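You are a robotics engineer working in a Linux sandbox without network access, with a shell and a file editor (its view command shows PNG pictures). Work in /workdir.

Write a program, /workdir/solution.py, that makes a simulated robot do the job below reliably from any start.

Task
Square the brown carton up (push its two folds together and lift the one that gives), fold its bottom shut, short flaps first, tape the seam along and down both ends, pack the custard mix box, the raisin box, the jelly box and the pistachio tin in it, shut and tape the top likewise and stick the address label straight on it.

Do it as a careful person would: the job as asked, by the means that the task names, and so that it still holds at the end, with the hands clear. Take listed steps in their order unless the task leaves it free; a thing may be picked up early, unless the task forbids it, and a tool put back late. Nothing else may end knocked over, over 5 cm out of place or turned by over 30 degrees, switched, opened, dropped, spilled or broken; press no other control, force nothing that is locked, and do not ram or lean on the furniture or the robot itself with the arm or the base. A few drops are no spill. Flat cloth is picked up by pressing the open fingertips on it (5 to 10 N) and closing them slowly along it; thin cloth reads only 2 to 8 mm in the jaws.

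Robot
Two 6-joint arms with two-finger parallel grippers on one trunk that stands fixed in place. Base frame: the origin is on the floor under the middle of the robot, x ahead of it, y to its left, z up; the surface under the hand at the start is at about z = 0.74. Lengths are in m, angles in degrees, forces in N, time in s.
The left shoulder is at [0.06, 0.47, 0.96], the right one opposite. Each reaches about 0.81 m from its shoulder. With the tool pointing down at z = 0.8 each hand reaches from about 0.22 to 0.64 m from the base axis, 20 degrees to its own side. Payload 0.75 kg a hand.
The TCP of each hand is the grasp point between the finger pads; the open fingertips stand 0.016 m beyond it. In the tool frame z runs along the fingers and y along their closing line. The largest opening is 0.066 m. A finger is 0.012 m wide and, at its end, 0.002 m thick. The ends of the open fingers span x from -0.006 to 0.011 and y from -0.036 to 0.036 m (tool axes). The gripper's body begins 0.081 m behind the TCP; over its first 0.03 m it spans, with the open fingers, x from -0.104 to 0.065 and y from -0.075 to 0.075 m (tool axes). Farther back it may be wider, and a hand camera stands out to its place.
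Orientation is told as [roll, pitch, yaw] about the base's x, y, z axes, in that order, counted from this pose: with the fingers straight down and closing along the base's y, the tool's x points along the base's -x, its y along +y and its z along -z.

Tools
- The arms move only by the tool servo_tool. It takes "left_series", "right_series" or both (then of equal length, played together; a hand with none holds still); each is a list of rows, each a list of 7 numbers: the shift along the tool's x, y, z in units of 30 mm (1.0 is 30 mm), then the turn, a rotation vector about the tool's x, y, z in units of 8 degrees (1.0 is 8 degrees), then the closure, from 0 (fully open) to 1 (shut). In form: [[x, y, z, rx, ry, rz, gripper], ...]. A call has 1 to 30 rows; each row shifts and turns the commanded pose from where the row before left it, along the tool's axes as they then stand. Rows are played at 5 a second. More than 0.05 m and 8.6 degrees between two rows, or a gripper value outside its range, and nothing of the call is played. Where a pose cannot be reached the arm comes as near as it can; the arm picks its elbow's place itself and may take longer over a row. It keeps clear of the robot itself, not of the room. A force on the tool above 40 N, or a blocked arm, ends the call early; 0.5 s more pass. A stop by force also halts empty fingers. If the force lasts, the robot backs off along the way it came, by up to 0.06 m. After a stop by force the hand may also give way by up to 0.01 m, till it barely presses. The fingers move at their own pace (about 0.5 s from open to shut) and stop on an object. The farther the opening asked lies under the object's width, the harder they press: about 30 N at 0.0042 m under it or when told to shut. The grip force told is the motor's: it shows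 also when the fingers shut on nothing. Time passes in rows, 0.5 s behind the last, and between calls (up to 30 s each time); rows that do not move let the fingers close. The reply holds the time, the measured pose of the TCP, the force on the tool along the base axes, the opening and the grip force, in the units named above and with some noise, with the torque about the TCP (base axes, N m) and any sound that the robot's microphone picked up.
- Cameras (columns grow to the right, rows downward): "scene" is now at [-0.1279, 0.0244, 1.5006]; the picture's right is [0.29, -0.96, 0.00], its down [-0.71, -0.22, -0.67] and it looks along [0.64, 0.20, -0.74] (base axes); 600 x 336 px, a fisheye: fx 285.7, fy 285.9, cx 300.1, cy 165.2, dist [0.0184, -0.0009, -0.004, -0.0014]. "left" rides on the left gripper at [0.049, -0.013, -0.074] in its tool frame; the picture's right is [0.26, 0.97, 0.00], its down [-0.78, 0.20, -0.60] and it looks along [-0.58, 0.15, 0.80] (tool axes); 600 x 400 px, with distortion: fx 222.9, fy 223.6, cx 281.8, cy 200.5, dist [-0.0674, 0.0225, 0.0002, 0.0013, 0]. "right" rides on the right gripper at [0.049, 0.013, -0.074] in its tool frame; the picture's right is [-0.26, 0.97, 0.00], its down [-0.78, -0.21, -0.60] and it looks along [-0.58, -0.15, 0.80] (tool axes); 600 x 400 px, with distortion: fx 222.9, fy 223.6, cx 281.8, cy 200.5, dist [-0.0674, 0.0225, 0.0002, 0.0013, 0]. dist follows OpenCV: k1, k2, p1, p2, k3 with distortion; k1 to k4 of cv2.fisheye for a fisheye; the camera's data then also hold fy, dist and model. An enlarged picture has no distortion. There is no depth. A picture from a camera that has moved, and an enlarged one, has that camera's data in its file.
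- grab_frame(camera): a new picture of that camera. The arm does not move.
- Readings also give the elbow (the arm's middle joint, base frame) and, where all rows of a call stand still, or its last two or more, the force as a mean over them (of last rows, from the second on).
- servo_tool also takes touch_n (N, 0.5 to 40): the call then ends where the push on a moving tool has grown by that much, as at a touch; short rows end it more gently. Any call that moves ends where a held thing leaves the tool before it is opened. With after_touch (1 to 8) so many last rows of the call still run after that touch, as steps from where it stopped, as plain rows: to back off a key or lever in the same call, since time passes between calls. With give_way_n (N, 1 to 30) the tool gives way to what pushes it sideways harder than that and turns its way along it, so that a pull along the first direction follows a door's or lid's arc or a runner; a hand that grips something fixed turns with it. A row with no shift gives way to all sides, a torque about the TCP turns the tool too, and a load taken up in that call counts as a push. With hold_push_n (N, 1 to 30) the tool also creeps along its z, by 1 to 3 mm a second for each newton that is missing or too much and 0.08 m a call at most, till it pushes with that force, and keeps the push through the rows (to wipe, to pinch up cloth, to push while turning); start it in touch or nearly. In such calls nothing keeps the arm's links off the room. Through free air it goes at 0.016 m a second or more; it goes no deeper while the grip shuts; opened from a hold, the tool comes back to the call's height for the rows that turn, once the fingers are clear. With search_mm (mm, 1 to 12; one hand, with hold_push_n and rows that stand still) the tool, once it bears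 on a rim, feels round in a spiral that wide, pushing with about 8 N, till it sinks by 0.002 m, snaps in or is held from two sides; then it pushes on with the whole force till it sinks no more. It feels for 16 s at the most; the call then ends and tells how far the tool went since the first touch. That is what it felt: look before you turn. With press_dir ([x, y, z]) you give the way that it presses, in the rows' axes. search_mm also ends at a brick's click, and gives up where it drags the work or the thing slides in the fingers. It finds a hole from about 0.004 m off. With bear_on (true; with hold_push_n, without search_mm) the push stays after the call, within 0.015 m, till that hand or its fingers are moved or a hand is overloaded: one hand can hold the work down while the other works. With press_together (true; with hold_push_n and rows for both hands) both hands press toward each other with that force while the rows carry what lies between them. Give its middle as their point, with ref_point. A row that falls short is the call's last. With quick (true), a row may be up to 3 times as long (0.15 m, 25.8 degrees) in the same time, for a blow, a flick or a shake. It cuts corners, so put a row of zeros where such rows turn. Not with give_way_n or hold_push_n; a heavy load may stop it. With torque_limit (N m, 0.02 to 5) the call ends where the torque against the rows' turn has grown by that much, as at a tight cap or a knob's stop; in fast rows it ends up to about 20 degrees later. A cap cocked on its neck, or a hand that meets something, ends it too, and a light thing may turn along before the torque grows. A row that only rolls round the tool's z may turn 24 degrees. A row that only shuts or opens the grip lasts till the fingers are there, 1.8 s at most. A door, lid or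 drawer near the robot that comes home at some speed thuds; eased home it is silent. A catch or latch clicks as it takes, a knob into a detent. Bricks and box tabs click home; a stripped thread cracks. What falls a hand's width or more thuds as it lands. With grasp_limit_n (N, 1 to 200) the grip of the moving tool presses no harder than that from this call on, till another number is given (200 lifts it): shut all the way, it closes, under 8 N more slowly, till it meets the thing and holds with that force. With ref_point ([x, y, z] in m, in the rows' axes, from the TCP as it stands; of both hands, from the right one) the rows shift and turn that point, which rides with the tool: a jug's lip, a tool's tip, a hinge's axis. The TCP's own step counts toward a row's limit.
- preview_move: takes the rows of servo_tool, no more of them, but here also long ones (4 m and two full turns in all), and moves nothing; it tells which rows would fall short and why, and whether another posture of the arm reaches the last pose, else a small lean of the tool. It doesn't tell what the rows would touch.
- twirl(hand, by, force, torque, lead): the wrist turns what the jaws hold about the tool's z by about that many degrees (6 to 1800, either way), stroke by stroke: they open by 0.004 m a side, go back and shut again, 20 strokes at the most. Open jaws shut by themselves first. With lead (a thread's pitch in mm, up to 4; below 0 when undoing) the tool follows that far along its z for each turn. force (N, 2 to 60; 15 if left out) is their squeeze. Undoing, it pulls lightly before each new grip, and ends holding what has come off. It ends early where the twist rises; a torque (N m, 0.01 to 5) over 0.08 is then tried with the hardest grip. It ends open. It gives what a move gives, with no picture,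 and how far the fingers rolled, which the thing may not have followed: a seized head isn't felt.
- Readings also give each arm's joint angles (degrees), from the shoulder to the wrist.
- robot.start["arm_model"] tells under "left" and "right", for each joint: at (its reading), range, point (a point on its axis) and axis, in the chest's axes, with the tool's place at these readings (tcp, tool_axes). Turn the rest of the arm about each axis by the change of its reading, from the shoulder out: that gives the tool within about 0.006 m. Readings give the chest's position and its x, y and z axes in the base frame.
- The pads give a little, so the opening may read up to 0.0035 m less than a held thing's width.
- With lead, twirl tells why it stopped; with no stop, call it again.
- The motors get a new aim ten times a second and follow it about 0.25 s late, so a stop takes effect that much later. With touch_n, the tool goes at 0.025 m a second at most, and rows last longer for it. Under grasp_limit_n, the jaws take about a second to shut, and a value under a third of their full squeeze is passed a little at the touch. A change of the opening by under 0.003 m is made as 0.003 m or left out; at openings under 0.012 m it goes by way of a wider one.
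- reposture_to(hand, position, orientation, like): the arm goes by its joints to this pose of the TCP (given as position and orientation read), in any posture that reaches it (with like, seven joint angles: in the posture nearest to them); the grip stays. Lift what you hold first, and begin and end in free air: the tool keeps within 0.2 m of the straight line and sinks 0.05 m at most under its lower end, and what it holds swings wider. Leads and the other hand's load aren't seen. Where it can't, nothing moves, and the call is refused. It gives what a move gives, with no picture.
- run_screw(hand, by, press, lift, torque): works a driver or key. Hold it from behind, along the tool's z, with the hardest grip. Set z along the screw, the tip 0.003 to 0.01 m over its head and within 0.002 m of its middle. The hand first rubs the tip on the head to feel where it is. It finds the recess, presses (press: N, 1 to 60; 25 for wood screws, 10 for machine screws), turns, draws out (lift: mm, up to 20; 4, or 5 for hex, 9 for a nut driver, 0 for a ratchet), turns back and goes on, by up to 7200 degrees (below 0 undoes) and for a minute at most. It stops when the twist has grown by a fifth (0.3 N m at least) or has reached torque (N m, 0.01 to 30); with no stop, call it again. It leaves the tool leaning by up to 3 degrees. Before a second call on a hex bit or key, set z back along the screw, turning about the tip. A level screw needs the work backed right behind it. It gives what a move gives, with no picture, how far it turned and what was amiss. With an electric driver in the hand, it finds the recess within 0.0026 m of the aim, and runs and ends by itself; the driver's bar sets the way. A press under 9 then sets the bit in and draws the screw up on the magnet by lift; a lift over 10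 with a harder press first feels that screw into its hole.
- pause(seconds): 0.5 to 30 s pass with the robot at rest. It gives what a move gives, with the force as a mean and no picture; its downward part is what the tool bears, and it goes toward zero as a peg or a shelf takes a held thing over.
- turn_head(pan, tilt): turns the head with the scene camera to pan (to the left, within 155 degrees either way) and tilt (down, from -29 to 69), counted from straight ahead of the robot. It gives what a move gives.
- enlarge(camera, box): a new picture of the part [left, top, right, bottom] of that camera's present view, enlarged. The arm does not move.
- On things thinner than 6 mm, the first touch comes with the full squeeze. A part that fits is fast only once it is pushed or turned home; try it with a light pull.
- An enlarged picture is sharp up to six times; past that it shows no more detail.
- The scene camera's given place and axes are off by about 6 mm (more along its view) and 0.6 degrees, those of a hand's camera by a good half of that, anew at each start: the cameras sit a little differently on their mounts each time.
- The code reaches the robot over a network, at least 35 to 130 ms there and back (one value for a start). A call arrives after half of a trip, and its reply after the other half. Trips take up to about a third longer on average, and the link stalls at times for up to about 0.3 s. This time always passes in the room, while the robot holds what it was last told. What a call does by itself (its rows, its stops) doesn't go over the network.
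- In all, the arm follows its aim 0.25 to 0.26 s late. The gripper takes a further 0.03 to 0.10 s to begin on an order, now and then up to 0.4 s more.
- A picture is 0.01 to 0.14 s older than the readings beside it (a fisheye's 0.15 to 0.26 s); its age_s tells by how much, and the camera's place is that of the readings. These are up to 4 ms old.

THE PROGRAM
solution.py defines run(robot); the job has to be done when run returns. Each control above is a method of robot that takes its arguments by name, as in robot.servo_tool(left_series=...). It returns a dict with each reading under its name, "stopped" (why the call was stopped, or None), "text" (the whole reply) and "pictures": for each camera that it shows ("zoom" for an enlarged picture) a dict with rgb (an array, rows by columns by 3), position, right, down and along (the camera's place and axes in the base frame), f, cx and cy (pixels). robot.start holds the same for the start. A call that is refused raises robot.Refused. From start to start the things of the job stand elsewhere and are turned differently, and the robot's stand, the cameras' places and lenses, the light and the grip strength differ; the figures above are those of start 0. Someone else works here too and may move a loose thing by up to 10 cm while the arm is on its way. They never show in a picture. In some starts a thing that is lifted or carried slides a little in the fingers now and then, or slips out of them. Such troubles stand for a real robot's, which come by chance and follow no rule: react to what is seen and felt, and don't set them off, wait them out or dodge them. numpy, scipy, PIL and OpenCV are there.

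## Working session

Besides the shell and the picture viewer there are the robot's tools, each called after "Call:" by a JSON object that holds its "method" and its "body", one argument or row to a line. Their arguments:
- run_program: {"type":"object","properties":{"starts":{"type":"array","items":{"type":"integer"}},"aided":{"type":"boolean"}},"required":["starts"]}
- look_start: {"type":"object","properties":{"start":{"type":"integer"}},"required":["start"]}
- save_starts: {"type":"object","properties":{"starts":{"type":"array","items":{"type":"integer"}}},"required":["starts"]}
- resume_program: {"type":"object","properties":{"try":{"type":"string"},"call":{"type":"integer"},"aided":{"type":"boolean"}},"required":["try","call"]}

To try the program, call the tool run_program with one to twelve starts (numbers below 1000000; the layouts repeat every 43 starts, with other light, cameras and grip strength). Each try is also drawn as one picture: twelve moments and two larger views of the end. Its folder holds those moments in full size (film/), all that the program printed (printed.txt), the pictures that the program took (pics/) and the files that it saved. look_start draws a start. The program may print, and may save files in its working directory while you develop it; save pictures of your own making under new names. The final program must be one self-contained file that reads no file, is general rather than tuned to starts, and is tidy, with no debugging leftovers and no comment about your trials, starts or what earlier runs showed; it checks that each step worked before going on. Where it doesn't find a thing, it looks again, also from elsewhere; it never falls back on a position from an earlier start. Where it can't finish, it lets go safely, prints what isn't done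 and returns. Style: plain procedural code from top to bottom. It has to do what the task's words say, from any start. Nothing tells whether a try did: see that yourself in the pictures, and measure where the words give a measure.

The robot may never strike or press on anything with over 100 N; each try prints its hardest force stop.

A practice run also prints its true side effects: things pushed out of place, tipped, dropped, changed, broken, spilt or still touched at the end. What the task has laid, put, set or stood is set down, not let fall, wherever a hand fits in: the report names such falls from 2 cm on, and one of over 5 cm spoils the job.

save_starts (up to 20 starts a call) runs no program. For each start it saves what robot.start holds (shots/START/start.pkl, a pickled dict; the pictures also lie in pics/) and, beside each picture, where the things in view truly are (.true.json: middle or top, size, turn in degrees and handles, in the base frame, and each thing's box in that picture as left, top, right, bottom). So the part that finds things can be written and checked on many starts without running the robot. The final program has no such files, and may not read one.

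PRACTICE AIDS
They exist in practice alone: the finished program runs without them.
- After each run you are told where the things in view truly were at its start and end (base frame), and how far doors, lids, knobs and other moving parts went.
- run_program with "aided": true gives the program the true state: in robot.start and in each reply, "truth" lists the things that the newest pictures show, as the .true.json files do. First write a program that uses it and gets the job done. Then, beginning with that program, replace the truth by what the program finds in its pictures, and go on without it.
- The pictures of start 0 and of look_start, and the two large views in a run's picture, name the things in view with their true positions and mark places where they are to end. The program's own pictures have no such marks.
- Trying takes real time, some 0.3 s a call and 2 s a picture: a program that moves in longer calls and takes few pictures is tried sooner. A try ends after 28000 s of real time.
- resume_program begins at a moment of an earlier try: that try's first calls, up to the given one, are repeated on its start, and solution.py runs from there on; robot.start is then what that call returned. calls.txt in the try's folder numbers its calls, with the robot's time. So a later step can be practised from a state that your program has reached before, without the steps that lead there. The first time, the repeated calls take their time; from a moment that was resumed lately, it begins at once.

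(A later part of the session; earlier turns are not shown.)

Call:
{"method": "run_program", "body": {
  "starts": [33,76,119,162,34,77,120,163,91,39,100,88],
  "aided": true
}}

```text
start 33: the program ran to its end; ended at 208 s after 105 calls; force stops 0; side effects: none; picture: runs/128_start33/film.png
truly, at the start (base frame, m): brown carton middle [0.466, -0.112, 0.742], turned -63.0 degrees; custard mix box middle [0.461, 0.208, 0.771], turned 86.0 degrees; brown carton inside top [0.424, -0.133, 0.818], turned -63.0 degrees; raisin box middle [0.352, 0.227, 0.765], turned 86.0 degrees; jelly box middle [0.337, 0.108, 0.764], turned 170.0 degrees; pistachio tin middle [0.444, 0.084, 0.771], turned 83.0 degrees; address label middle [0.639, 0.107, 0.815], turned -124.0 degrees; brown carton front bottom flap middle [0.385, -0.154, 0.742], turned to 0.0 degrees (shut 90.0, open 0.0); brown carton left bottom flap middle [0.375, -0.125, 0.748], turned to 0.0 degrees (shut 90.0, open 0.0); brown carton back bottom flap middle [0.453, -0.287, 0.751], turned to 0.0 degrees (shut 90.0, open 0.0); goods board middle [0.394, 0.161, 0.745], turned 83.0 degrees; brown carton left wall middle [0.453, -0.085, 0.748], turned to 2.0 degrees (shut 90.0, open 0.0); brown carton back wall middle [0.535, -0.245, 0.751], turned to 178.0 degrees (shut 90.0, open 0.0); brown carton left top flap middle [0.531, -0.045, 0.748], turned to 0.0 degrees (shut 90.0, open 0.0); brown carton front top flap middle [0.548, -0.07, 0.742], turned to 0.0 degrees (shut 90.0, open 0.0); brown carton back top flap middle [0.616, -0.204, 0.751], turned to 0.0 degrees (shut 90.0, open 0.0)
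truly, at the end (base frame, m): brown carton middle [0.396, -0.218, 0.742], turned -80.0 degrees; custard mix box middle [0.461, 0.208, 0.771], turned 86.0 degrees; raisin box middle [0.352, 0.227, 0.765], turned 86.0 degrees; jelly box middle [0.337, 0.108, 0.764], turned 170.0 degrees; pistachio tin middle [0.444, 0.084, 0.771], turned 83.0 degrees; address label middle [0.639, 0.107, 0.815], turned -124.0 degrees; red tape gun middle [0.522, -0.547, 0.769], turned -9.0 degrees; brown carton right bottom flap middle [0.328, -0.335, 0.819], turned to -0.0 degrees (shut 90.0, open 0.0); brown carton right wall middle [0.414, -0.32, 0.819], turned to 92.3 degrees (shut 90.0, open 0.0); brown carton back bottom flap middle [0.305, -0.228, 0.895], turned to 0.0 degrees (shut 90.0, open 0.0); goods board middle [0.394, 0.161, 0.745], turned 83.0 degrees; brown carton right top flap middle [0.5, -0.305, 0.819], turned to 0.0 degrees (shut 90.0, open 0.0)
truly, parts that move: brown carton front bottom flap turns from 90 (shut) to 0 (open) degrees: 0 at the start, 0 to 0 on the way, 0 at the end; brown carton left bottom flap turns from 90 (shut) to 0 (open) degrees: 0 at the start, 0 to 0 on the way, 0 at the end; brown carton back bottom flap turns from 90 (shut) to 0 (open) degrees: 0 at the start, 0 to 0 on the way, 0 at the end; brown carton left wall turns from 90 (shut) to 0 (open) degrees: 2 at the start, 2 to 135 on the way, 92.3 at the end; brown carton back wall turns from 90 (shut) to 0 (open) degrees: 178 at the start, 45 to 178 on the way, 87.7 at the end; brown carton left top flap turns from 90 (shut) to 0 (open) degrees: 0 at the start, 0 to 0 on the way, 0 at the end; brown carton front top flap turns from 90 (shut) to 0 (open) degrees: 0 at the start, 0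 to 0.3 on the way, 0.3 at the end; brown carton back top flap turns from 90 (shut) to 0 (open) degrees: 0 at the start, 0 to 0 on the way, 0 at the end

start 76: the program ran to its end; ended at 242 s after 128 calls; force stops 1, the hardest at 40 N; side effects: none; picture: runs/128_start76/film.png
truly, at the start (base frame, m): brown carton middle [0.466, -0.112, 0.742], turned -63.0 degrees; custard mix box middle [0.461, 0.208, 0.771], turned 86.0 degrees; brown carton inside top [0.424, -0.133, 0.818], turned -63.0 degrees; raisin box middle [0.352, 0.227, 0.765], turned 86.0 degrees; jelly box middle [0.337, 0.108, 0.764], turned 170.0 degrees; pistachio tin middle [0.444, 0.084, 0.771], turned 83.0 degrees; address label middle [0.639, 0.107, 0.815], turned -124.0 degrees; goods board middle [0.394, 0.161, 0.745], turned 83.0 degrees; brown carton left bottom flap middle [0.375, -0.125, 0.748], turned to 0.0 degrees (shut 90.0, open 0.0); brown carton front bottom flap middle [0.385, -0.154, 0.742], turned to 0.0 degrees (shut 90.0, open 0.0); brown carton left wall middle [0.453, -0.085, 0.748], turned to 2.0 degrees (shut 90.0, open 0.0); brown carton back bottom flap middle [0.453, -0.287, 0.751], turned to 0.0 degrees (shut 90.0, open 0.0); brown carton left top flap middle [0.531, -0.045, 0.748], turned to 0.0 degrees (shut 90.0, open 0.0); brown carton front top flap middle [0.548, -0.07, 0.742], turned to 0.0 degrees (shut 90.0, open 0.0); brown carton back wall middle [0.535, -0.245, 0.751], turned to 178.0 degrees (shut 90.0, open 0.0); label feeder middle [0.661, 0.093, 0.777], turned -124.0 degrees
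truly, at the end (base frame, m): brown carton middle [0.395, -0.224, 0.742], turned -81.0 degrees; custard mix box middle [0.461, 0.208, 0.771], turned 86.0 degrees; raisin box middle [0.352, 0.227, 0.765], turned 86.0 degrees; jelly box middle [0.337, 0.108, 0.764], turned 170.0 degrees; pistachio tin middle [0.444, 0.084, 0.771], turned 83.0 degrees; address label middle [0.639, 0.107, 0.815], turned -124.0 degrees; red tape gun middle [0.522, -0.547, 0.769], turned -9.0 degrees; brown carton right bottom flap middle [0.326, -0.34, 0.819], turned to -0.0 degrees (shut 90.0, open 0.0); brown carton right wall middle [0.412, -0.326, 0.819], turned to 92.4 degrees (shut 90.0, open 0.0); brown carton back bottom flap middle [0.304, -0.232, 0.895], turned to 0.0 degrees (shut 90.0, open 0.0); brown carton right top flap middle [0.498, -0.312, 0.819], turned to -0.0 degrees (shut 90.0, open 0.0); goods board middle [0.394, 0.161, 0.745], turned 83.0 degrees
truly, parts that move: brown carton left bottom flap turns from 90 (shut) to 0 (open) degrees: 0 at the start, 0 to 0 on the way, 0 at the end; brown carton front bottom flap turns from 90 (shut) to 0 (open) degrees: 0 at the start, 0 to 0 on the way, 0 at the end; brown carton left wall turns from 90 (shut) to 0 (open) degrees: 2 at the start, 2 to 135 on the way, 92.4 at the end; brown carton back bottom flap turns from 90 (shut) to 0 (open) degrees: 0 at the start, 0 to 0 on the way, 0 at the end; brown carton left top flap turns from 90 (shut) to 0 (open) degrees: 0 at the start, 0 to 0 on the way, 0 at the end; brown carton front top flap turns from 90 (shut) to 0 (open) degrees: 0 at the start, 0 to 0.1 on the way, 0.1 at the end; brown carton back wall turns from 90 (shut) to 0 (open) degrees: 178 at the start,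 45 to 178 on the way, 87.7 at the end; brown carton back top flap turns from 90 (shut) to 0 (open) degrees: 0 at the start, 0 to 0 on the way, 0 at the end

start 119: the program ran to its end; ended at 216 s after 112 calls; force stops 0; side effects: none; picture: runs/128_start119/film.png
truly, at the start (base frame, m): brown carton middle [0.466, -0.112, 0.742], turned -63.0 degrees; custard mix box middle [0.461, 0.208, 0.771], turned 86.0 degrees; brown carton inside top [0.424, -0.133, 0.818], turned -63.0 degrees; raisin box middle [0.352, 0.227, 0.765], turned 86.0 degrees; jelly box middle [0.337, 0.108, 0.764], turned 170.0 degrees; pistachio tin middle [0.444, 0.084, 0.771], turned 83.0 degrees; address label middle [0.639, 0.107, 0.815], turned -124.0 degrees; goods board middle [0.394, 0.161, 0.745], turned 83.0 degrees; brown carton left bottom flap middle [0.375, -0.125, 0.748], turned to 0.0 degrees (shut 90.0, open 0.0); brown carton front bottom flap middle [0.385, -0.154, 0.742], turned to 0.0 degrees (shut 90.0, open 0.0); brown carton left wall middle [0.453, -0.085, 0.748], turned to 2.0 degrees (shut 90.0, open 0.0); brown carton back bottom flap middle [0.453, -0.287, 0.751], turned to 0.0 degrees (shut 90.0, open 0.0); brown carton left top flap middle [0.531, -0.045, 0.748], turned to 0.0 degrees (shut 90.0, open 0.0); label feeder middle [0.661, 0.093, 0.777], turned -124.0 degrees; brown carton back wall middle [0.535, -0.245, 0.751], turned to 178.0 degrees (shut 90.0, open 0.0); brown carton front top flap middle [0.548, -0.07, 0.742], turned to 0.0 degrees (shut 90.0, open 0.0)
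truly, at the end (base frame, m): brown carton middle [0.398, -0.22, 0.742], turned -83.0 degrees; custard mix box middle [0.461, 0.208, 0.771], turned 86.0 degrees; raisin box middle [0.352, 0.227, 0.765], turned 86.0 degrees; jelly box middle [0.337, 0.108, 0.764], turned 170.0 degrees; pistachio tin middle [0.444, 0.084, 0.771], turned 83.0 degrees; address label middle [0.639, 0.107, 0.815], turned -124.0 degrees; red tape gun middle [0.522, -0.547, 0.769], turned -9.0 degrees; brown carton right bottom flap middle [0.323, -0.333, 0.819], turned to 0.0 degrees (shut 90.0, open 0.0); brown carton right wall middle [0.41, -0.323, 0.819], turned to 92.3 degrees (shut 90.0, open 0.0); brown carton right top flap middle [0.497, -0.313, 0.819], turned to 0.0 degrees (shut 90.0, open 0.0); goods board middle [0.394, 0.161, 0.745], turned 83.0 degrees; brown carton back bottom flap middle [0.307, -0.225, 0.895], turned to 0.3 degrees (shut 90.0, open 0.0)
truly, parts that move: brown carton left bottom flap turns from 90 (shut) to 0 (open) degrees: 0 at the start, 0 to 0.1 on the way, 0.1 at the end; brown carton front bottom flap turns from 90 (shut) to 0 (open) degrees: 0 at the start, 0 to 0.2 on the way, 0.2 at the end; brown carton left wall turns from 90 (shut) to 0 (open) degrees: 2 at the start, 2 to 135 on the way, 92.3 at the end; brown carton back bottom flap turns from 90 (shut) to 0 (open) degrees: 0 at the start, 0 to 0.3 on the way, 0.3 at the end; brown carton left top flap turns from 90 (shut) to 0 (open) degrees: 0 at the start, 0 to 0.1 on the way, 0.1 at the end; brown carton back wall turns from 90 (shut) to 0 (open) degrees: 178 at the start, 45 to 178 on the way, 87.7 at the end; brown carton front top flap turns from 90 (shut) to 0 (open) degrees: 0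 at the start, 0 to 0.3 on the way, 0.3 at the end; brown carton back top flap turns from 90 (shut) to 0 (open) degrees: 0 at the start, 0 to 0.3 on the way, 0.3 at the end

start 162: the program ran to its end; ended at 199 s after 102 calls; force stops 0; side effects: none; picture: runs/128_start162/film.png
truly, at the start (base frame, m): brown carton middle [0.466, -0.112, 0.742], turned -63.0 degrees; custard mix box middle [0.461, 0.208, 0.771], turned 86.0 degrees; brown carton inside top [0.424, -0.133, 0.818], turned -63.0 degrees; raisin box middle [0.352, 0.227, 0.765], turned 86.0 degrees; jelly box middle [0.337, 0.108, 0.764], turned 170.0 degrees; pistachio tin middle [0.444, 0.084, 0.771], turned 83.0 degrees; address label middle [0.639, 0.107, 0.815], turned -124.0 degrees; brown carton left bottom flap middle [0.375, -0.125, 0.748], turned to 0.0 degrees (shut 90.0, open 0.0); brown carton front bottom flap middle [0.385, -0.154, 0.742], turned to 0.0 degrees (shut 90.0, open 0.0); brown carton left wall middle [0.453, -0.085, 0.748], turned to 2.0 degrees (shut 90.0, open 0.0); goods board middle [0.394, 0.161, 0.745], turned 83.0 degrees; brown carton back bottom flap middle [0.453, -0.287, 0.751], turned to 0.0 degrees (shut 90.0, open 0.0); brown carton left top flap middle [0.531, -0.045, 0.748], turned to 0.0 degrees (shut 90.0, open 0.0); brown carton front top flap middle [0.548, -0.07, 0.742], turned to 0.0 degrees (shut 90.0, open 0.0); brown carton back wall middle [0.535, -0.245, 0.751], turned to 178.0 degrees (shut 90.0, open 0.0); brown carton back top flap middle [0.616, -0.204, 0.751], turned to 0.0 degrees (shut 90.0, open 0.0)
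truly, at the end (base frame, m): brown carton middle [0.399, -0.222, 0.742], turned -81.0 degrees; custard mix box middle [0.461, 0.208, 0.771], turned 86.0 degrees; raisin box middle [0.352, 0.227, 0.765], turned 86.0 degrees; jelly box middle [0.337, 0.108, 0.764], turned 170.0 degrees; pistachio tin middle [0.444, 0.084, 0.771], turned 83.0 degrees; address label middle [0.639, 0.107, 0.815], turned -124.0 degrees; red tape gun middle [0.522, -0.547, 0.769], turned -9.0 degrees; brown carton right bottom flap middle [0.329, -0.338, 0.819], turned to -0.0 degrees (shut 90.0, open 0.0); brown carton right wall middle [0.415, -0.324, 0.819], turned to 92.3 degrees (shut 90.0, open 0.0); brown carton back bottom flap middle [0.308, -0.23, 0.895], turned to 0.0 degrees (shut 90.0, open 0.0); brown carton right top flap middle [0.501, -0.31, 0.819], turned to -0.0 degrees (shut 90.0, open 0.0); goods board middle [0.394, 0.161, 0.745], turned 83.0 degrees
truly, parts that move: brown carton left bottom flap turns from 90 (shut) to 0 (open) degrees: 0 at the start, 0 to 0 on the way, 0 at the end; brown carton front bottom flap turns from 90 (shut) to 0 (open) degrees: 0 at the start, 0 to 0 on the way, 0 at the end; brown carton left wall turns from 90 (shut) to 0 (open) degrees: 2 at the start, 2 to 135 on the way, 92.3 at the end; brown carton back bottom flap turns from 90 (shut) to 0 (open) degrees: 0 at the start, 0 to 0 on the way, 0 at the end; brown carton left top flap turns from 90 (shut) to 0 (open) degrees: 0 at the start, 0 to 0 on the way, 0 at the end; brown carton front top flap turns from 90 (shut) to 0 (open) degrees: 0 at the start, 0 to 0 on the way, 0 at the end; brown carton back wall turns from 90 (shut) to 0 (open) degrees: 178 at the start, 45 to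 178 on the way, 87.7 at the end; brown carton back top flap turns from 90 (shut) to 0 (open) degrees: 0 at the start, 0 to 0 on the way, 0 at the end

start 34: the program ran to its end; ended at 249 s after 132 calls; force stops 1, the hardest at 40 N; side effects: none; picture: runs/128_start34/film.png
truly, at the start (base frame, m): custard mix box middle [0.401, 0.209, 0.771], turned 118.0 degrees; brown carton inside top [0.327, -0.263, 0.818], turned -25.0 degrees; raisin box middle [0.299, 0.167, 0.765], turned 118.0 degrees; jelly box middle [0.35, 0.059, 0.764], turned -158.0 degrees; pistachio tin middle [0.454, 0.096, 0.771], turned 115.0 degrees; address label middle [0.591, 0.081, 0.815], turned -114.0 degrees; goods board middle [0.37, 0.134, 0.745], turned 115.0 degrees; brown carton left wall middle [0.32, -0.208, 0.748], turned to 2.0 degrees (shut 90.0, open 0.0); brown carton left top flap middle [0.357, -0.129, 0.748], turned to 0.0 degrees (shut 90.0, open 0.0); brown carton left bottom flap middle [0.283, -0.287, 0.748], turned to 0.0 degrees (shut 90.0, open 0.0); brown carton front top flap middle [0.386, -0.138, 0.742], turned to 0.0 degrees (shut 90.0, open 0.0); brown carton front bottom flap middle [0.309, -0.303, 0.742], turned to 0.0 degrees (shut 90.0, open 0.0); label feeder middle [0.614, 0.07, 0.777], turned -114.0 degrees; brown carton back wall middle [0.483, -0.284, 0.751], turned to 178.0 degrees (shut 90.0, open 0.0); brown carton back top flap middle [0.522, -0.201, 0.751], turned to 0.0 degrees (shut 90.0, open 0.0); brown carton back bottom flap middle [0.445, -0.367, 0.751], turned to 0.0 degrees (shut 90.0, open 0.0)
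truly, at the end (base frame, m): brown carton middle [0.345, -0.26, 0.742], turned -97.0 degrees; custard mix box middle [0.401, 0.209, 0.771], turned 118.0 degrees; brown carton inside top [0.299, -0.254, 0.818], turned -97.0 degrees; raisin box middle [0.299, 0.167, 0.765], turned 118.0 degrees; jelly box middle [0.35, 0.059, 0.764], turned -158.0 degrees; pistachio tin middle [0.454, 0.096, 0.771], turned 115.0 degrees; address label middle [0.591, 0.081, 0.815], turned -114.0 degrees; red tape gun middle [0.459, -0.549, 0.769], turned 18.0 degrees; brown carton right wall middle [0.333, -0.363, 0.819], turned to 92.3 degrees (shut 90.0, open 0.0); brown carton right top flap middle [0.42, -0.373, 0.819], turned to -0.1 degrees (shut 90.0, open 0.0); brown carton right bottom flap middle [0.246, -0.352, 0.819], turned to 0.1 degrees (shut 90.0, open 0.0); brown carton back wall middle [0.346, -0.254, 0.895], turned to 87.7 degrees (shut 90.0, open 0.0); brown carton back top flap middle [0.437, -0.265, 0.895], turned to 0.5 degrees (shut 90.0, open 0.0); brown carton back bottom flap middle [0.255, -0.243, 0.895], turned to 0.3 degrees (shut 90.0, open 0.0)
truly, parts that move: brown carton left wall turns from 90 (shut) to 0 (open) degrees: 2 at the start, 2 to 135 on the way, 92.3 at the end; brown carton left top flap turns from 90 (shut) to 0 (open) degrees: 0 at the start, -0.4 to 0.7 on the way, 0.4 at the end; brown carton left bottom flap turns from 90 (shut) to 0 (open) degrees: 0 at the start, 0 to 0.2 on the way, 0.1 at the end; brown carton front top flap turns from 90 (shut) to 0 (open) degrees: 0 at the start, -0.3 to 0.3 on the way, 0.3 at the end; brown carton front bottom flap turns from 90 (shut) to 0 (open) degrees: 0 at the start, 0 to 0.2 on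 the way, 0.2 at the end; brown carton back wall turns from 90 (shut) to 0 (open) degrees: 178 at the start, 45 to 178 on the way, 87.7 at the end; brown carton back top flap turns from 90 (shut) to 0 (open) degrees: 0 at the start, -0.1 to 0.5 on the way, 0.5 at the end; brown carton back bottom flap turns from 90 (shut) to 0 (open) degrees: 0 at the start, 0 to 0.3 on the way, 0.3 at the end

start 77: the program ran to its end; ended at 239 s after 130 calls; force stops 1, the hardest at 40 N; side effects: none; picture: runs/128_start77/film.png
truly, at the start (base frame, m): custard mix box middle [0.401, 0.209, 0.771], turned 118.0 degrees; brown carton inside top [0.327, -0.263, 0.818], turned -25.0 degrees; raisin box middle [0.299, 0.167, 0.765], turned 118.0 degrees; jelly box middle [0.35, 0.059, 0.764], turned -158.0 degrees; pistachio tin middle [0.454, 0.096, 0.771], turned 115.0 degrees; address label middle [0.591, 0.081, 0.815], turned -114.0 degrees; brown carton back wall middle [0.483, -0.284, 0.751], turned to 178.0 degrees (shut 90.0, open 0.0); goods board middle [0.37, 0.134, 0.745], turned 115.0 degrees; brown carton back bottom flap middle [0.445, -0.367, 0.751], turned to 0.0 degrees (shut 90.0, open 0.0); brown carton left wall middle [0.32, -0.208, 0.748], turned to 2.0 degrees (shut 90.0, open 0.0); brown carton front bottom flap middle [0.309, -0.303, 0.742], turned to 0.0 degrees (shut 90.0, open 0.0); brown carton left bottom flap middle [0.283, -0.287, 0.748], turned to 0.0 degrees (shut 90.0, open 0.0); brown carton back top flap middle [0.522, -0.201, 0.751], turned to 0.0 degrees (shut 90.0, open 0.0); brown carton front top flap middle [0.386, -0.138, 0.742], turned to 0.0 degrees (shut 90.0, open 0.0); brown carton left top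 flap middle [0.357, -0.129, 0.748], turned to 0.0 degrees (shut 90.0, open 0.0); label feeder middle [0.614, 0.07, 0.777], turned -114.0 degrees
truly, at the end (base frame, m): brown carton middle [0.351, -0.259, 0.742], turned -97.0 degrees; custard mix box middle [0.401, 0.209, 0.771], turned 118.0 degrees; brown carton inside top [0.304, -0.254, 0.818], turned -97.0 degrees; raisin box middle [0.299, 0.167, 0.765], turned 118.0 degrees; jelly box middle [0.35, 0.059, 0.764], turned -158.0 degrees; pistachio tin middle [0.454, 0.096, 0.771], turned 115.0 degrees; address label middle [0.591, 0.081, 0.815], turned -114.0 degrees; red tape gun middle [0.459, -0.549, 0.769], turned 18.0 degrees; brown carton right wall middle [0.339, -0.362, 0.819], turned to 92.3 degrees (shut 90.0, open 0.0); brown carton right bottom flap middle [0.252, -0.352, 0.819], turned to 0.1 degrees (shut 90.0, open 0.0); brown carton right top flap middle [0.426, -0.373, 0.819], turned to -0.0 degrees (shut 90.0, open 0.0); brown carton back wall middle [0.352, -0.253, 0.895], turned to 87.7 degrees (shut 90.0, open 0.0); brown carton back bottom flap middle [0.261, -0.243, 0.895], turned to 0.3 degrees (shut 90.0, open 0.0); brown carton back top flap middle [0.443, -0.264, 0.895], turned to 0.4 degrees (shut 90.0, open 0.0)
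truly, parts that move: brown carton back wall turns from 90 (shut) to 0 (open) degrees: 178 at the start, 45 to 178 on the way, 87.7 at the end; brown carton back bottom flap turns from 90 (shut) to 0 (open) degrees: 0 at the start, 0 to 0.3 on the way, 0.3 at the end; brown carton left wall turns from 90 (shut) to 0 (open) degrees: 2 at the start, 2 to 135 on the way, 92.3 at the end; brown carton front bottom flap turns from 90 (shut) to 0 (open) degrees: 0 at the start, 0 to 0.3 on the way, 0.3 at the end; brown carton left bottom flap turns from 90 (shut) to 0 (open) degrees: 0 at the start, 0 to 0.2 on the way, 0.1 at the end; brown carton back top flap turns from 90 (shut) to 0 (open) degrees: 0 at the start, -0.2 to 0.5 on the way, 0.4 at the end; brown carton front top flap turns from 90 (shut) to 0 (open) degrees: 0 at the start, -0.3 to 0.7 on the way, 0.7 at the end; brown carton left top flap turns from 90 (shut) to 0 (open) degrees: 0 at the start, -0.4 to 0.7 on the way, -0.4 at the end

start 120: the program ran to its end; ended at 245 s after 130 calls; force stops 1, the hardest at 40 N; side effects: none; picture: runs/128_start120/film.png
truly, at the start (base frame, m): custard mix box middle [0.401, 0.21, 0.771], turned 118.0 degrees; brown carton inside top [0.328, -0.263, 0.818], turned -25.0 degrees; raisin box middle [0.299, 0.168, 0.765], turned 118.0 degrees; jelly box middle [0.35, 0.059, 0.764], turned -158.0 degrees; pistachio tin middle [0.453, 0.096, 0.771], turned 115.0 degrees; address label middle [0.591, 0.081, 0.815], turned -114.0 degrees; goods board middle [0.37, 0.134, 0.745], turned 115.0 degrees; brown carton left wall middle [0.32, -0.208, 0.748], turned to 2.0 degrees (shut 90.0, open 0.0); brown carton left bottom flap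 middle [0.283, -0.287, 0.748], turned to 0.0 degrees (shut 90.0, open 0.0); brown carton front bottom flap middle [0.309, -0.303, 0.742], turned to 0.0 degrees (shut 90.0, open 0.0); brown carton left top flap middle [0.357, -0.128, 0.748], turned to 0.0 degrees (shut 90.0, open 0.0); brown carton front top flap middle [0.386, -0.138, 0.742], turned to 0.0 degrees (shut 90.0, open 0.0); brown carton back wall middle [0.483, -0.284, 0.751], turned to 178.0 degrees (shut 90.0, open 0.0); brown carton back bottom flap middle [0.445, -0.366, 0.751], turned to 0.0 degrees (shut 90.0, open 0.0); brown carton back top flap middle [0.522, -0.201, 0.751], turned to 0.0 degrees (shut 90.0, open 0.0); label feeder middle [0.614, 0.07, 0.777], turned -114.0 degrees
truly, at the end (base frame, m): brown carton middle [0.37, -0.262, 0.742], turned -95.0 degrees; custard mix box middle [0.401, 0.21, 0.771], turned 118.0 degrees; brown carton inside top [0.323, -0.258, 0.818], turned -95.0 degrees; raisin box middle [0.299, 0.168, 0.765], turned 118.0 degrees; jelly box middle [0.35, 0.059, 0.764], turned -158.0 degrees; pistachio tin middle [0.453, 0.096, 0.771], turned 115.0 degrees; address label middle [0.591, 0.081, 0.815], turned -114.0 degrees; red tape gun middle [0.459, -0.548, 0.769], turned 18.0 degrees; brown carton right wall middle [0.362, -0.366, 0.819], turned to 92.3 degrees (shut 90.0, open 0.0); brown carton right bottom flap middle [0.275, -0.358, 0.819], turned to -0.0 degrees (shut 90.0, open 0.0); brown carton right top flap middle [0.449, -0.373, 0.819], turned to -0.0 degrees (shut 90.0, open 0.0); brown carton back wall middle [0.371, -0.256, 0.895], turned to 87.7 degrees (shut 90.0, open 0.0); brown carton back bottom flap middle [0.28, -0.249, 0.895], turned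 to 0.2 degrees (shut 90.0, open 0.0); brown carton back top flap middle [0.462, -0.264, 0.895], turned to 0.4 degrees (shut 90.0, open 0.0)
truly, parts that move: brown carton left wall turns from 90 (shut) to 0 (open) degrees: 2 at the start, 2 to 135 on the way, 92.3 at the end; brown carton left bottom flap turns from 90 (shut) to 0 (open) degrees: 0 at the start, 0 to 0.1 on the way, 0 at the end; brown carton front bottom flap turns from 90 (shut) to 0 (open) degrees: 0 at the start, 0 to 0.3 on the way, 0.2 at the end; brown carton left top flap turns from 90 (shut) to 0 (open) degrees: 0 at the start, 0 to 0.4 on the way, 0.2 at the end; brown carton front top flap turns from 90 (shut) to 0 (open) degrees: 0 at the start, 0 to 0.2 on the way, 0.2 at the end; brown carton back wall turns from 90 (shut) to 0 (open) degrees: 178 at the start, 45 to 178 on the way, 87.7 at the end; brown carton back bottom flap turns from 90 (shut) to 0 (open) degrees: 0 at the start, 0 to 0.2 on the way, 0.2 at the end; brown carton back top flap turns from 90 (shut) to 0 (open) degrees: 0 at the start, -0.3 to 0.4 on the way, 0.4 at the end

start 163: the program ran to its end; ended at 277 s after 154 calls; force stops 2, the hardest at 52 N; side effects: none; picture: runs/128_start163/film.png
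truly, at the start (base frame, m): brown carton middle [0.347, -0.221, 0.742], turned -25.0 degrees; custard mix box middle [0.401, 0.209, 0.771], turned 118.0 degrees; brown carton inside top [0.327, -0.263, 0.818], turned -25.0 degrees; raisin box middle [0.299, 0.167, 0.765], turned 118.0 degrees; jelly box middle [0.35, 0.059, 0.764], turned -158.0 degrees; pistachio tin middle [0.454, 0.096, 0.771], turned 115.0 degrees; address label middle [0.591, 0.081, 0.815], turned -114.0 degrees; brown carton left wall middle [0.32, -0.208, 0.748], turned to 2.0 degrees (shut 90.0, open 0.0); brown carton left top flap middle [0.357, -0.129, 0.748], turned to 0.0 degrees (shut 90.0, open 0.0); brown carton front top flap middle [0.386, -0.138, 0.742], turned to 0.0 degrees (shut 90.0, open 0.0); brown carton left bottom flap middle [0.283, -0.287, 0.748], turned to 0.0 degrees (shut 90.0, open 0.0); goods board middle [0.37, 0.134, 0.745], turned 115.0 degrees; brown carton front bottom flap middle [0.309, -0.303, 0.742], turned to 0.0 degrees (shut 90.0, open 0.0); brown carton back wall middle [0.483, -0.284, 0.751], turned to 178.0 degrees (shut 90.0, open 0.0); brown carton back top flap middle [0.522, -0.201, 0.751], turned to 0.0 degrees (shut 90.0, open 0.0); brown carton back bottom flap middle [0.445, -0.367, 0.751], turned to 0.0 degrees (shut 90.0, open 0.0)
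truly, at the end (base frame, m): brown carton middle [0.348, -0.256, 0.742], turned -98.0 degrees; custard mix box middle [0.401, 0.209, 0.771], turned 118.0 degrees; raisin box middle [0.299, 0.167, 0.765], turned 118.0 degrees; jelly box middle [0.35, 0.059, 0.764], turned -158.0 degrees; pistachio tin middle [0.454, 0.096, 0.771], turned 115.0 degrees; address label middle [0.591, 0.081, 0.815], turned -114.0 degrees; red tape gun middle [0.459, -0.549, 0.769], turned 18.0 degrees; brown carton right wall middle [0.334, -0.359, 0.819], turned to 92.3 degrees (shut 90.0, open 0.0); brown carton right top flap middle [0.42, -0.371, 0.819], turned to -0.1 degrees (shut 90.0, open 0.0); brown carton right bottom flap middle [0.247, -0.347, 0.819], turned to 0.2 degrees (shut 90.0, open 0.0); brown carton back wall middle [0.349, -0.25, 0.895], turned to 87.7 degrees (shut 90.0, open 0.0); brown carton back top flap middle [0.439, -0.263, 0.895], turned to 0.5 degrees (shut 90.0, open 0.0); brown carton back bottom flap middle [0.258, -0.238, 0.895], turned to 0.2 degrees (shut 90.0, open 0.0)
truly, parts that move: brown carton left wall turns from 90 (shut) to 0 (open) degrees: 2 at the start, 2 to 135 on the way, 92.3 at the end; brown carton left top flap turns from 90 (shut) to 0 (open) degrees: 0 at the start, -0.3 to 0.6 on the way, 0.4 at the end; brown carton front top flap turns from 90 (shut) to 0 (open) degrees: 0 at the start, -0.2 to 0.4 on the way, 0.4 at the end; brown carton left bottom flap turns from 90 (shut) to 0 (open) degrees: 0 at the start, 0 to 0.1 on the way, 0 at the end; brown carton front bottom flap turns from 90 (shut) to 0 (open) degrees: 0 at the start, 0 to 0.4 on the way, 0.3 at the end; brown carton back wall turns from 90 (shut) to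 0 (open) degrees: 178 at the start, 45 to 178 on the way, 87.7 at the end; brown carton back top flap turns from 90 (shut) to 0 (open) degrees: 0 at the start, 0 to 0.5 on the way, 0.5 at the end; brown carton back bottom flap turns from 90 (shut) to 0 (open) degrees: 0 at the start, 0 to 0.2 on the way, 0.2 at the end

start 91: the program ran to its end; ended at 206 s after 110 calls; force stops 0; side effects: none; picture: runs/128_start91/film.png
truly, at the start (base frame, m): brown carton middle [0.412, -0.14, 0.742], turned -74.0 degrees; custard mix box middle [0.325, 0.15, 0.771], turned -103.0 degrees; brown carton inside top [0.366, -0.152, 0.818], turned -74.0 degrees; raisin box middle [0.429, 0.115, 0.765], turned -103.0 degrees; jelly box middle [0.462, 0.231, 0.764], turned -19.0 degrees; pistachio tin middle [0.359, 0.27, 0.771], turned -106.0 degrees; address label middle [0.594, 0.128, 0.815], turned -79.0 degrees; brown carton left bottom flap middle [0.319, -0.134, 0.748], turned to 0.0 degrees (shut 90.0, open 0.0); brown carton front bottom flap middle [0.324, -0.164, 0.742], turned to 0.0 degrees (shut 90.0, open 0.0); brown carton left wall middle [0.403, -0.111, 0.748], turned to 2.0 degrees (shut 90.0, open 0.0); brown carton left top flap middle [0.488, -0.087, 0.748], turned to 0.0 degrees (shut 90.0, open 0.0); brown carton back bottom flap middle [0.364, -0.309, 0.751], turned to 0.0 degrees (shut 90.0, open 0.0); goods board middle [0.398, 0.187, 0.745], turned -106.0 degrees; brown carton front top flap middle [0.5, -0.115, 0.742], turned to 0.0 degrees (shut 90.0, open 0.0); brown carton back wall middle [0.452, -0.284, 0.751], turned to 178.0 degrees (shut 90.0, open 0.0); brown carton back top flap middle [0.54, -0.26, 0.751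], turned to 0.0 degrees (shut 90.0, open 0.0)
truly, at the end (base frame, m): brown carton middle [0.395, -0.208, 0.742], turned -87.0 degrees; custard mix box middle [0.325, 0.15, 0.771], turned -103.0 degrees; raisin box middle [0.429, 0.115, 0.765], turned -103.0 degrees; jelly box middle [0.462, 0.231, 0.764], turned -19.0 degrees; pistachio tin middle [0.359, 0.27, 0.771], turned -106.0 degrees; address label middle [0.594, 0.128, 0.815], turned -79.0 degrees; red tape gun middle [0.472, -0.582, 0.769], turned -2.0 degrees; brown carton right bottom flap middle [0.313, -0.316, 0.819], turned to 0.0 degrees (shut 90.0, open 0.0); brown carton right wall middle [0.4, -0.312, 0.819], turned to 92.3 degrees (shut 90.0, open 0.0); goods board middle [0.398, 0.187, 0.745], turned -106.0 degrees; brown carton right top flap middle [0.487, -0.307, 0.819], turned to 0.1 degrees (shut 90.0, open 0.0); brown carton back bottom flap middle [0.303, -0.207, 0.895], turned to 0.3 degrees (shut 90.0, open 0.0)
truly, parts that move: brown carton left bottom flap turns from 90 (shut) to 0 (open) degrees: 0 at the start, 0 to 0.1 on the way, 0.1 at the end; brown carton front bottom flap turns from 90 (shut) to 0 (open) degrees: 0 at the start, 0 to 0 on the way, 0 at the end; brown carton left wall turns from 90 (shut) to 0 (open) degrees: 2 at the start, 2 to 135 on the way, 92.3 at the end; brown carton left top flap turns from 90 (shut) to 0 (open) degrees: 0 at the start, 0 to 0.1 on the way, 0.1 at the end; brown carton back bottom flap turns from 90 (shut) to 0 (open) degrees: 0 at the start, 0 to 0.3 on the way, 0.3 at the end; brown carton front top flap turns from 90 (shut) to 0 (open) degrees: 0 at the start, 0 to 0.1 on the way, 0 at the end; brown carton back wall turns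 from 90 (shut) to 0 (open) degrees: 178 at the start, 45 to 178 on the way, 87.7 at the end; brown carton back top flap turns from 90 (shut) to 0 (open) degrees: 0 at the start, 0 to 0.3 on the way, 0.3 at the end

start 39: the program ran to its end; ended at 187 s after 102 calls; force stops 0; side effects: none; picture: runs/128_start39/film.png
truly, at the start (base frame, m): brown carton middle [0.408, -0.151, 0.742], turned -98.0 degrees; custard mix box middle [0.321, 0.077, 0.771], turned -84.0 degrees; brown carton inside top [0.361, -0.144, 0.818], turned -98.0 degrees; raisin box middle [0.431, 0.078, 0.765], turned -84.0 degrees; jelly box middle [0.425, 0.197, 0.764], turned 0.0 degrees; pistachio tin middle [0.314, 0.201, 0.771], turned -87.0 degrees; address label middle [0.652, 0.111, 0.815], turned -76.0 degrees; brown carton left bottom flap middle [0.326, -0.109, 0.748], turned to 0.0 degrees (shut 90.0, open 0.0); brown carton front bottom flap middle [0.318, -0.138, 0.742], turned to 0.0 degrees (shut 90.0, open 0.0); brown carton left wall middle [0.413, -0.122, 0.748], turned to 2.0 degrees (shut 90.0, open 0.0); brown carton left top flap middle [0.499, -0.134, 0.748], turned to 0.0 degrees (shut 90.0, open 0.0); brown carton back bottom flap middle [0.296, -0.286, 0.751], turned to 0.0 degrees (shut 90.0, open 0.0); brown carton front top flap middle [0.498, -0.165, 0.742], turned to 0.0 degrees (shut 90.0, open 0.0); brown carton back wall middle [0.386, -0.3, 0.751], turned to 178.0 degrees (shut 90.0, open 0.0); goods board middle [0.378, 0.135, 0.745], turned -87.0 degrees; brown carton back top flap middle [0.476, -0.313, 0.751], turned to 0.0 degrees (shut 90.0, open 0.0)
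truly, at the end (base frame, m): brown carton middle [0.42, -0.223, 0.742], turned -84.0 degrees; custard mix box middle [0.319, 0.083, 0.771], turned -84.0 degrees; brown carton inside top [0.373, -0.228, 0.818], turned -84.0 degrees; raisin box middle [0.432, 0.084, 0.765], turned -81.0 degrees; jelly box middle [0.424, 0.203, 0.764], turned 0.0 degrees; pistachio tin middle [0.313, 0.208, 0.771], turned -87.0 degrees; address label middle [0.652, 0.111, 0.815], turned -76.0 degrees; red tape gun middle [0.486, -0.513, 0.769], turned -12.0 degrees; brown carton right bottom flap middle [0.344, -0.335, 0.819], turned to -0.0 degrees (shut 90.0, open 0.0); brown carton right wall middle [0.431, -0.326, 0.819], turned to 92.3 degrees (shut 90.0, open 0.0); brown carton back bottom flap middle [0.328, -0.226, 0.895], turned to -0.0 degrees (shut 90.0, open 0.0); brown carton right top flap middle [0.518, -0.317, 0.819], turned to 0.1 degrees (shut 90.0, open 0.0); goods board middle [0.376, 0.141, 0.745], turned -87.0 degrees
truly, parts that move: brown carton left bottom flap turns from 90 (shut) to 0 (open) degrees: 0 at the start, 0 to 0 on the way, -0 at the end; brown carton front bottom flap turns from 90 (shut) to 0 (open) degrees: 0 at the start, 0 to 0.8 on the way, 0.8 at the end; brown carton left wall turns from 90 (shut) to 0 (open) degrees: 2 at the start, 2 to 135 on the way, 92.3 at the end; brown carton left top flap turns from 90 (shut) to 0 (open) degrees: 0 at the start, 0 to 0 on the way, -0 at the end; brown carton back bottom flap turns from 90 (shut) to 0 (open) degrees: 0 at the start, 0 to 0 on the way, -0 at the end; brown carton front top flap turns from 90 (shut) to 0 (open) degrees: 0 at the start, 0 to 0.2 on the way, 0.2 at the end; brown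 carton back wall turns from 90 (shut) to 0 (open) degrees: 178 at the start, 45 to 178 on the way, 87.7 at the end; brown carton back top flap turns from 90 (shut) to 0 (open) degrees: 0 at the start, 0 to 0 on the way, -0 at the end

start 100: the program ran to its end; ended at 250 s after 138 calls; force stops 0; side effects: none; picture: runs/128_start100/film.png
truly, at the start (base frame, m): custard mix box middle [0.311, 0.326, 0.771], turned -169.0 degrees; brown carton inside top [0.351, -0.057, 0.818], turned 7.0 degrees; raisin box middle [0.321, 0.217, 0.765], turned -169.0 degrees; jelly box middle [0.44, 0.234, 0.764], turned -85.0 degrees; pistachio tin middle [0.434, 0.344, 0.771], turned -172.0 degrees; address label middle [0.619, 0.224, 0.815], turned -114.0 degrees; brown carton left bottom flap middle [0.326, -0.101, 0.748], turned to 0.0 degrees (shut 90.0, open 0.0); brown carton left wall middle [0.315, -0.014, 0.748], turned to 2.0 degrees (shut 90.0, open 0.0); brown carton front bottom flap middle [0.356, -0.101, 0.742], turned to 0.0 degrees (shut 90.0, open 0.0); brown carton left top flap middle [0.305, 0.073, 0.748], turned to 0.0 degrees (shut 90.0, open 0.0); brown carton back bottom flap middle [0.505, -0.083, 0.751], turned to 0.0 degrees (shut 90.0, open 0.0); brown carton front top flap middle [0.334, 0.08, 0.742], turned to 0.0 degrees (shut 90.0, open 0.0); brown carton back wall middle [0.494, 0.007, 0.751], turned to 178.0 degrees (shut 90.0, open 0.0); goods board middle [0.374, 0.275, 0.745], turned -172.0 degrees; brown carton back top flap middle [0.483, 0.098, 0.751], turned to 0.0 degrees (shut 90.0, open 0.0); label feeder middle [0.643, 0.213, 0.777], turned -114.0 degrees
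truly, at the end (base frame, m): brown carton middle [0.382, -0.149, 0.742], turned -98.0 degrees; custard mix box middle [0.311, 0.326, 0.771], turned -169.0 degrees; brown carton inside top [0.336, -0.143, 0.818], turned -98.0 degrees; raisin box middle [0.321, 0.217, 0.765], turned -169.0 degrees; jelly box middle [0.44, 0.234, 0.764], turned -85.0 degrees; pistachio tin middle [0.434, 0.344, 0.771], turned -172.0 degrees; address label middle [0.619, 0.224, 0.815], turned -114.0 degrees; red tape gun middle [0.407, -0.473, 0.769], turned 31.0 degrees; goods board middle [0.374, 0.275, 0.745], turned -172.0 degrees; brown carton right wall middle [0.367, -0.252, 0.819], turned to 92.3 degrees (shut 90.0, open 0.0); brown carton right bottom flap middle [0.281, -0.24, 0.819], turned to -0.1 degrees (shut 90.0, open 0.0)
truly, parts that move: brown carton left bottom flap turns from 90 (shut) to 0 (open) degrees: 0 at the start, 0 to 0 on the way, 0 at the end; brown carton left wall turns from 90 (shut) to 0 (open) degrees: 2 at the start, 2 to 135 on the way, 92.3 at the end; brown carton front bottom flap turns from 90 (shut) to 0 (open) degrees: 0 at the start, 0 to 0 on the way, 0 at the end; brown carton left top flap turns from 90 (shut) to 0 (open) degrees: 0 at the start, 0 to 0.4 on the way, 0.3 at the end; brown carton back bottom flap turns from 90 (shut) to 0 (open) degrees: 0 at the start, -0.2 to 0.5 on the way, -0.2 at the end; brown carton front top flap turns from 90 (shut) to 0 (open) degrees: 0 at the start, 0 to 0.1 on the way, 0 at the end; brown carton back wall turns from 90 (shut) to 0 (open) degrees: 178 at the start, 45 to 178 on the way, 87.7 at the end; brown carton back top flap turns from 90 (shut) to 0 (open) degrees: 0 at the start,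 0 to 0.5 on the way, 0.5 at the end

start 88: the program ran to its end; ended at 283 s after 166 calls; force stops 1, the hardest at 40 N; side effects: kit board was pushed out of place; picture: runs/128_start88/film.png
truly, at the start (base frame, m): brown carton middle [0.427, -0.318, 0.742], turned -97.0 degrees; custard mix box middle [0.329, -0.092, 0.771], turned -97.0 degrees; brown carton inside top [0.38, -0.312, 0.818], turned -97.0 degrees; raisin box middle [0.436, -0.116, 0.765], turned -97.0 degrees; jelly box middle [0.457, 0.002, 0.764], turned -13.0 degrees; pistachio tin middle [0.351, 0.031, 0.771], turned -100.0 degrees; address label middle [0.648, -0.159, 0.815], turned -89.0 degrees; brown carton front bottom flap middle [0.336, -0.306, 0.742], turned to 0.0 degrees (shut 90.0, open 0.0); brown carton left bottom flap middle [0.344, -0.277, 0.748], turned to 0.0 degrees (shut 90.0, open 0.0); brown carton back bottom flap middle [0.317, -0.455, 0.751], turned to 0.0 degrees (shut 90.0, open 0.0); brown carton left wall middle [0.43, -0.288, 0.748], turned to 2.0 degrees (shut 90.0, open 0.0); brown carton back wall middle [0.408, -0.466, 0.751], turned to 178.0 degrees (shut 90.0, open 0.0); brown carton left top flap middle [0.517, -0.299, 0.748], turned to 0.0 degrees (shut 90.0, open 0.0); brown carton front top flap middle [0.517, -0.329, 0.742], turned to 0.0 degrees (shut 90.0, open 0.0); brown carton back top flap middle [0.498, -0.478, 0.751], turned to 0.0 degrees (shut 90.0, open 0.0); goods board middle [0.397, -0.048, 0.745], turned -100.0 degrees
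truly, at the end (base frame, m): brown carton middle [0.352, -0.273, 0.742], turned -95.0 degrees; custard mix box middle [0.402, 0.091, 0.771], turned -95.0 degrees; brown carton inside top [0.305, -0.269, 0.818], turned -95.0 degrees; raisin box middle [0.472, 0.038, 0.765], turned -97.0 degrees; jelly box middle [0.489, 0.148, 0.764], turned -13.0 degrees; pistachio tin middle [0.382, 0.175, 0.771], turned -98.0 degrees; address label middle [0.648, -0.159, 0.815], turned -89.0 degrees; brown carton right wall middle [0.344, -0.377, 0.819], turned to 92.3 degrees (shut 90.0, open 0.0); brown carton right bottom flap middle [0.256, -0.369, 0.819], turned to 0.1 degrees (shut 90.0, open 0.0); brown carton right top flap middle [0.431, -0.384, 0.819], turned to 0.0 degrees (shut 90.0, open 0.0); red tape gun middle [0.51, -0.773, 0.769], turned 23.0 degrees; brown carton back wall middle [0.353, -0.267, 0.895], turned to 87.7 degrees (shut 90.0, open 0.0); brown carton back bottom flap middle [0.262, -0.259, 0.895], turned to 0.0 degrees (shut 90.0, open 0.0); brown carton back top flap middle [0.444, -0.275, 0.895], turned to 0.0 degrees (shut 90.0, open 0.0)
truly, parts that move: brown carton front bottom flap turns from 90 (shut) to 0 (open) degrees: 0 at the start, 0 to 0.1 on the way, 0.1 at the end; brown carton left bottom flap turns from 90 (shut) to 0 (open) degrees: 0 at the start, 0 to 0.1 on the way, 0.1 at the end; brown carton back bottom flap turns from 90 (shut) to 0 (open) degrees: 0 at the start, 0 to 0 on the way, 0 at the end; brown carton left wall turns from 90 (shut) to 0 (open) degrees: 2 at the start, 2 to 135 on the way, 92.3 at the end; brown carton back wall turns from 90 (shut) to 0 (open) degrees: 178 at the start, 45 to 178 on the way,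 87.7 at the end; brown carton left top flap turns from 90 (shut) to 0 (open) degrees: 0 at the start, 0 to 0 on the way, 0 at the end; brown carton front top flap turns from 90 (shut) to 0 (open) degrees: 0 at the start, 0 to 0.6 on the way, 0.6 at the end; brown carton back top flap turns from 90 (shut) to 0 (open) degrees: 0 at the start, 0 to 0 on the way, 0 at the end
```

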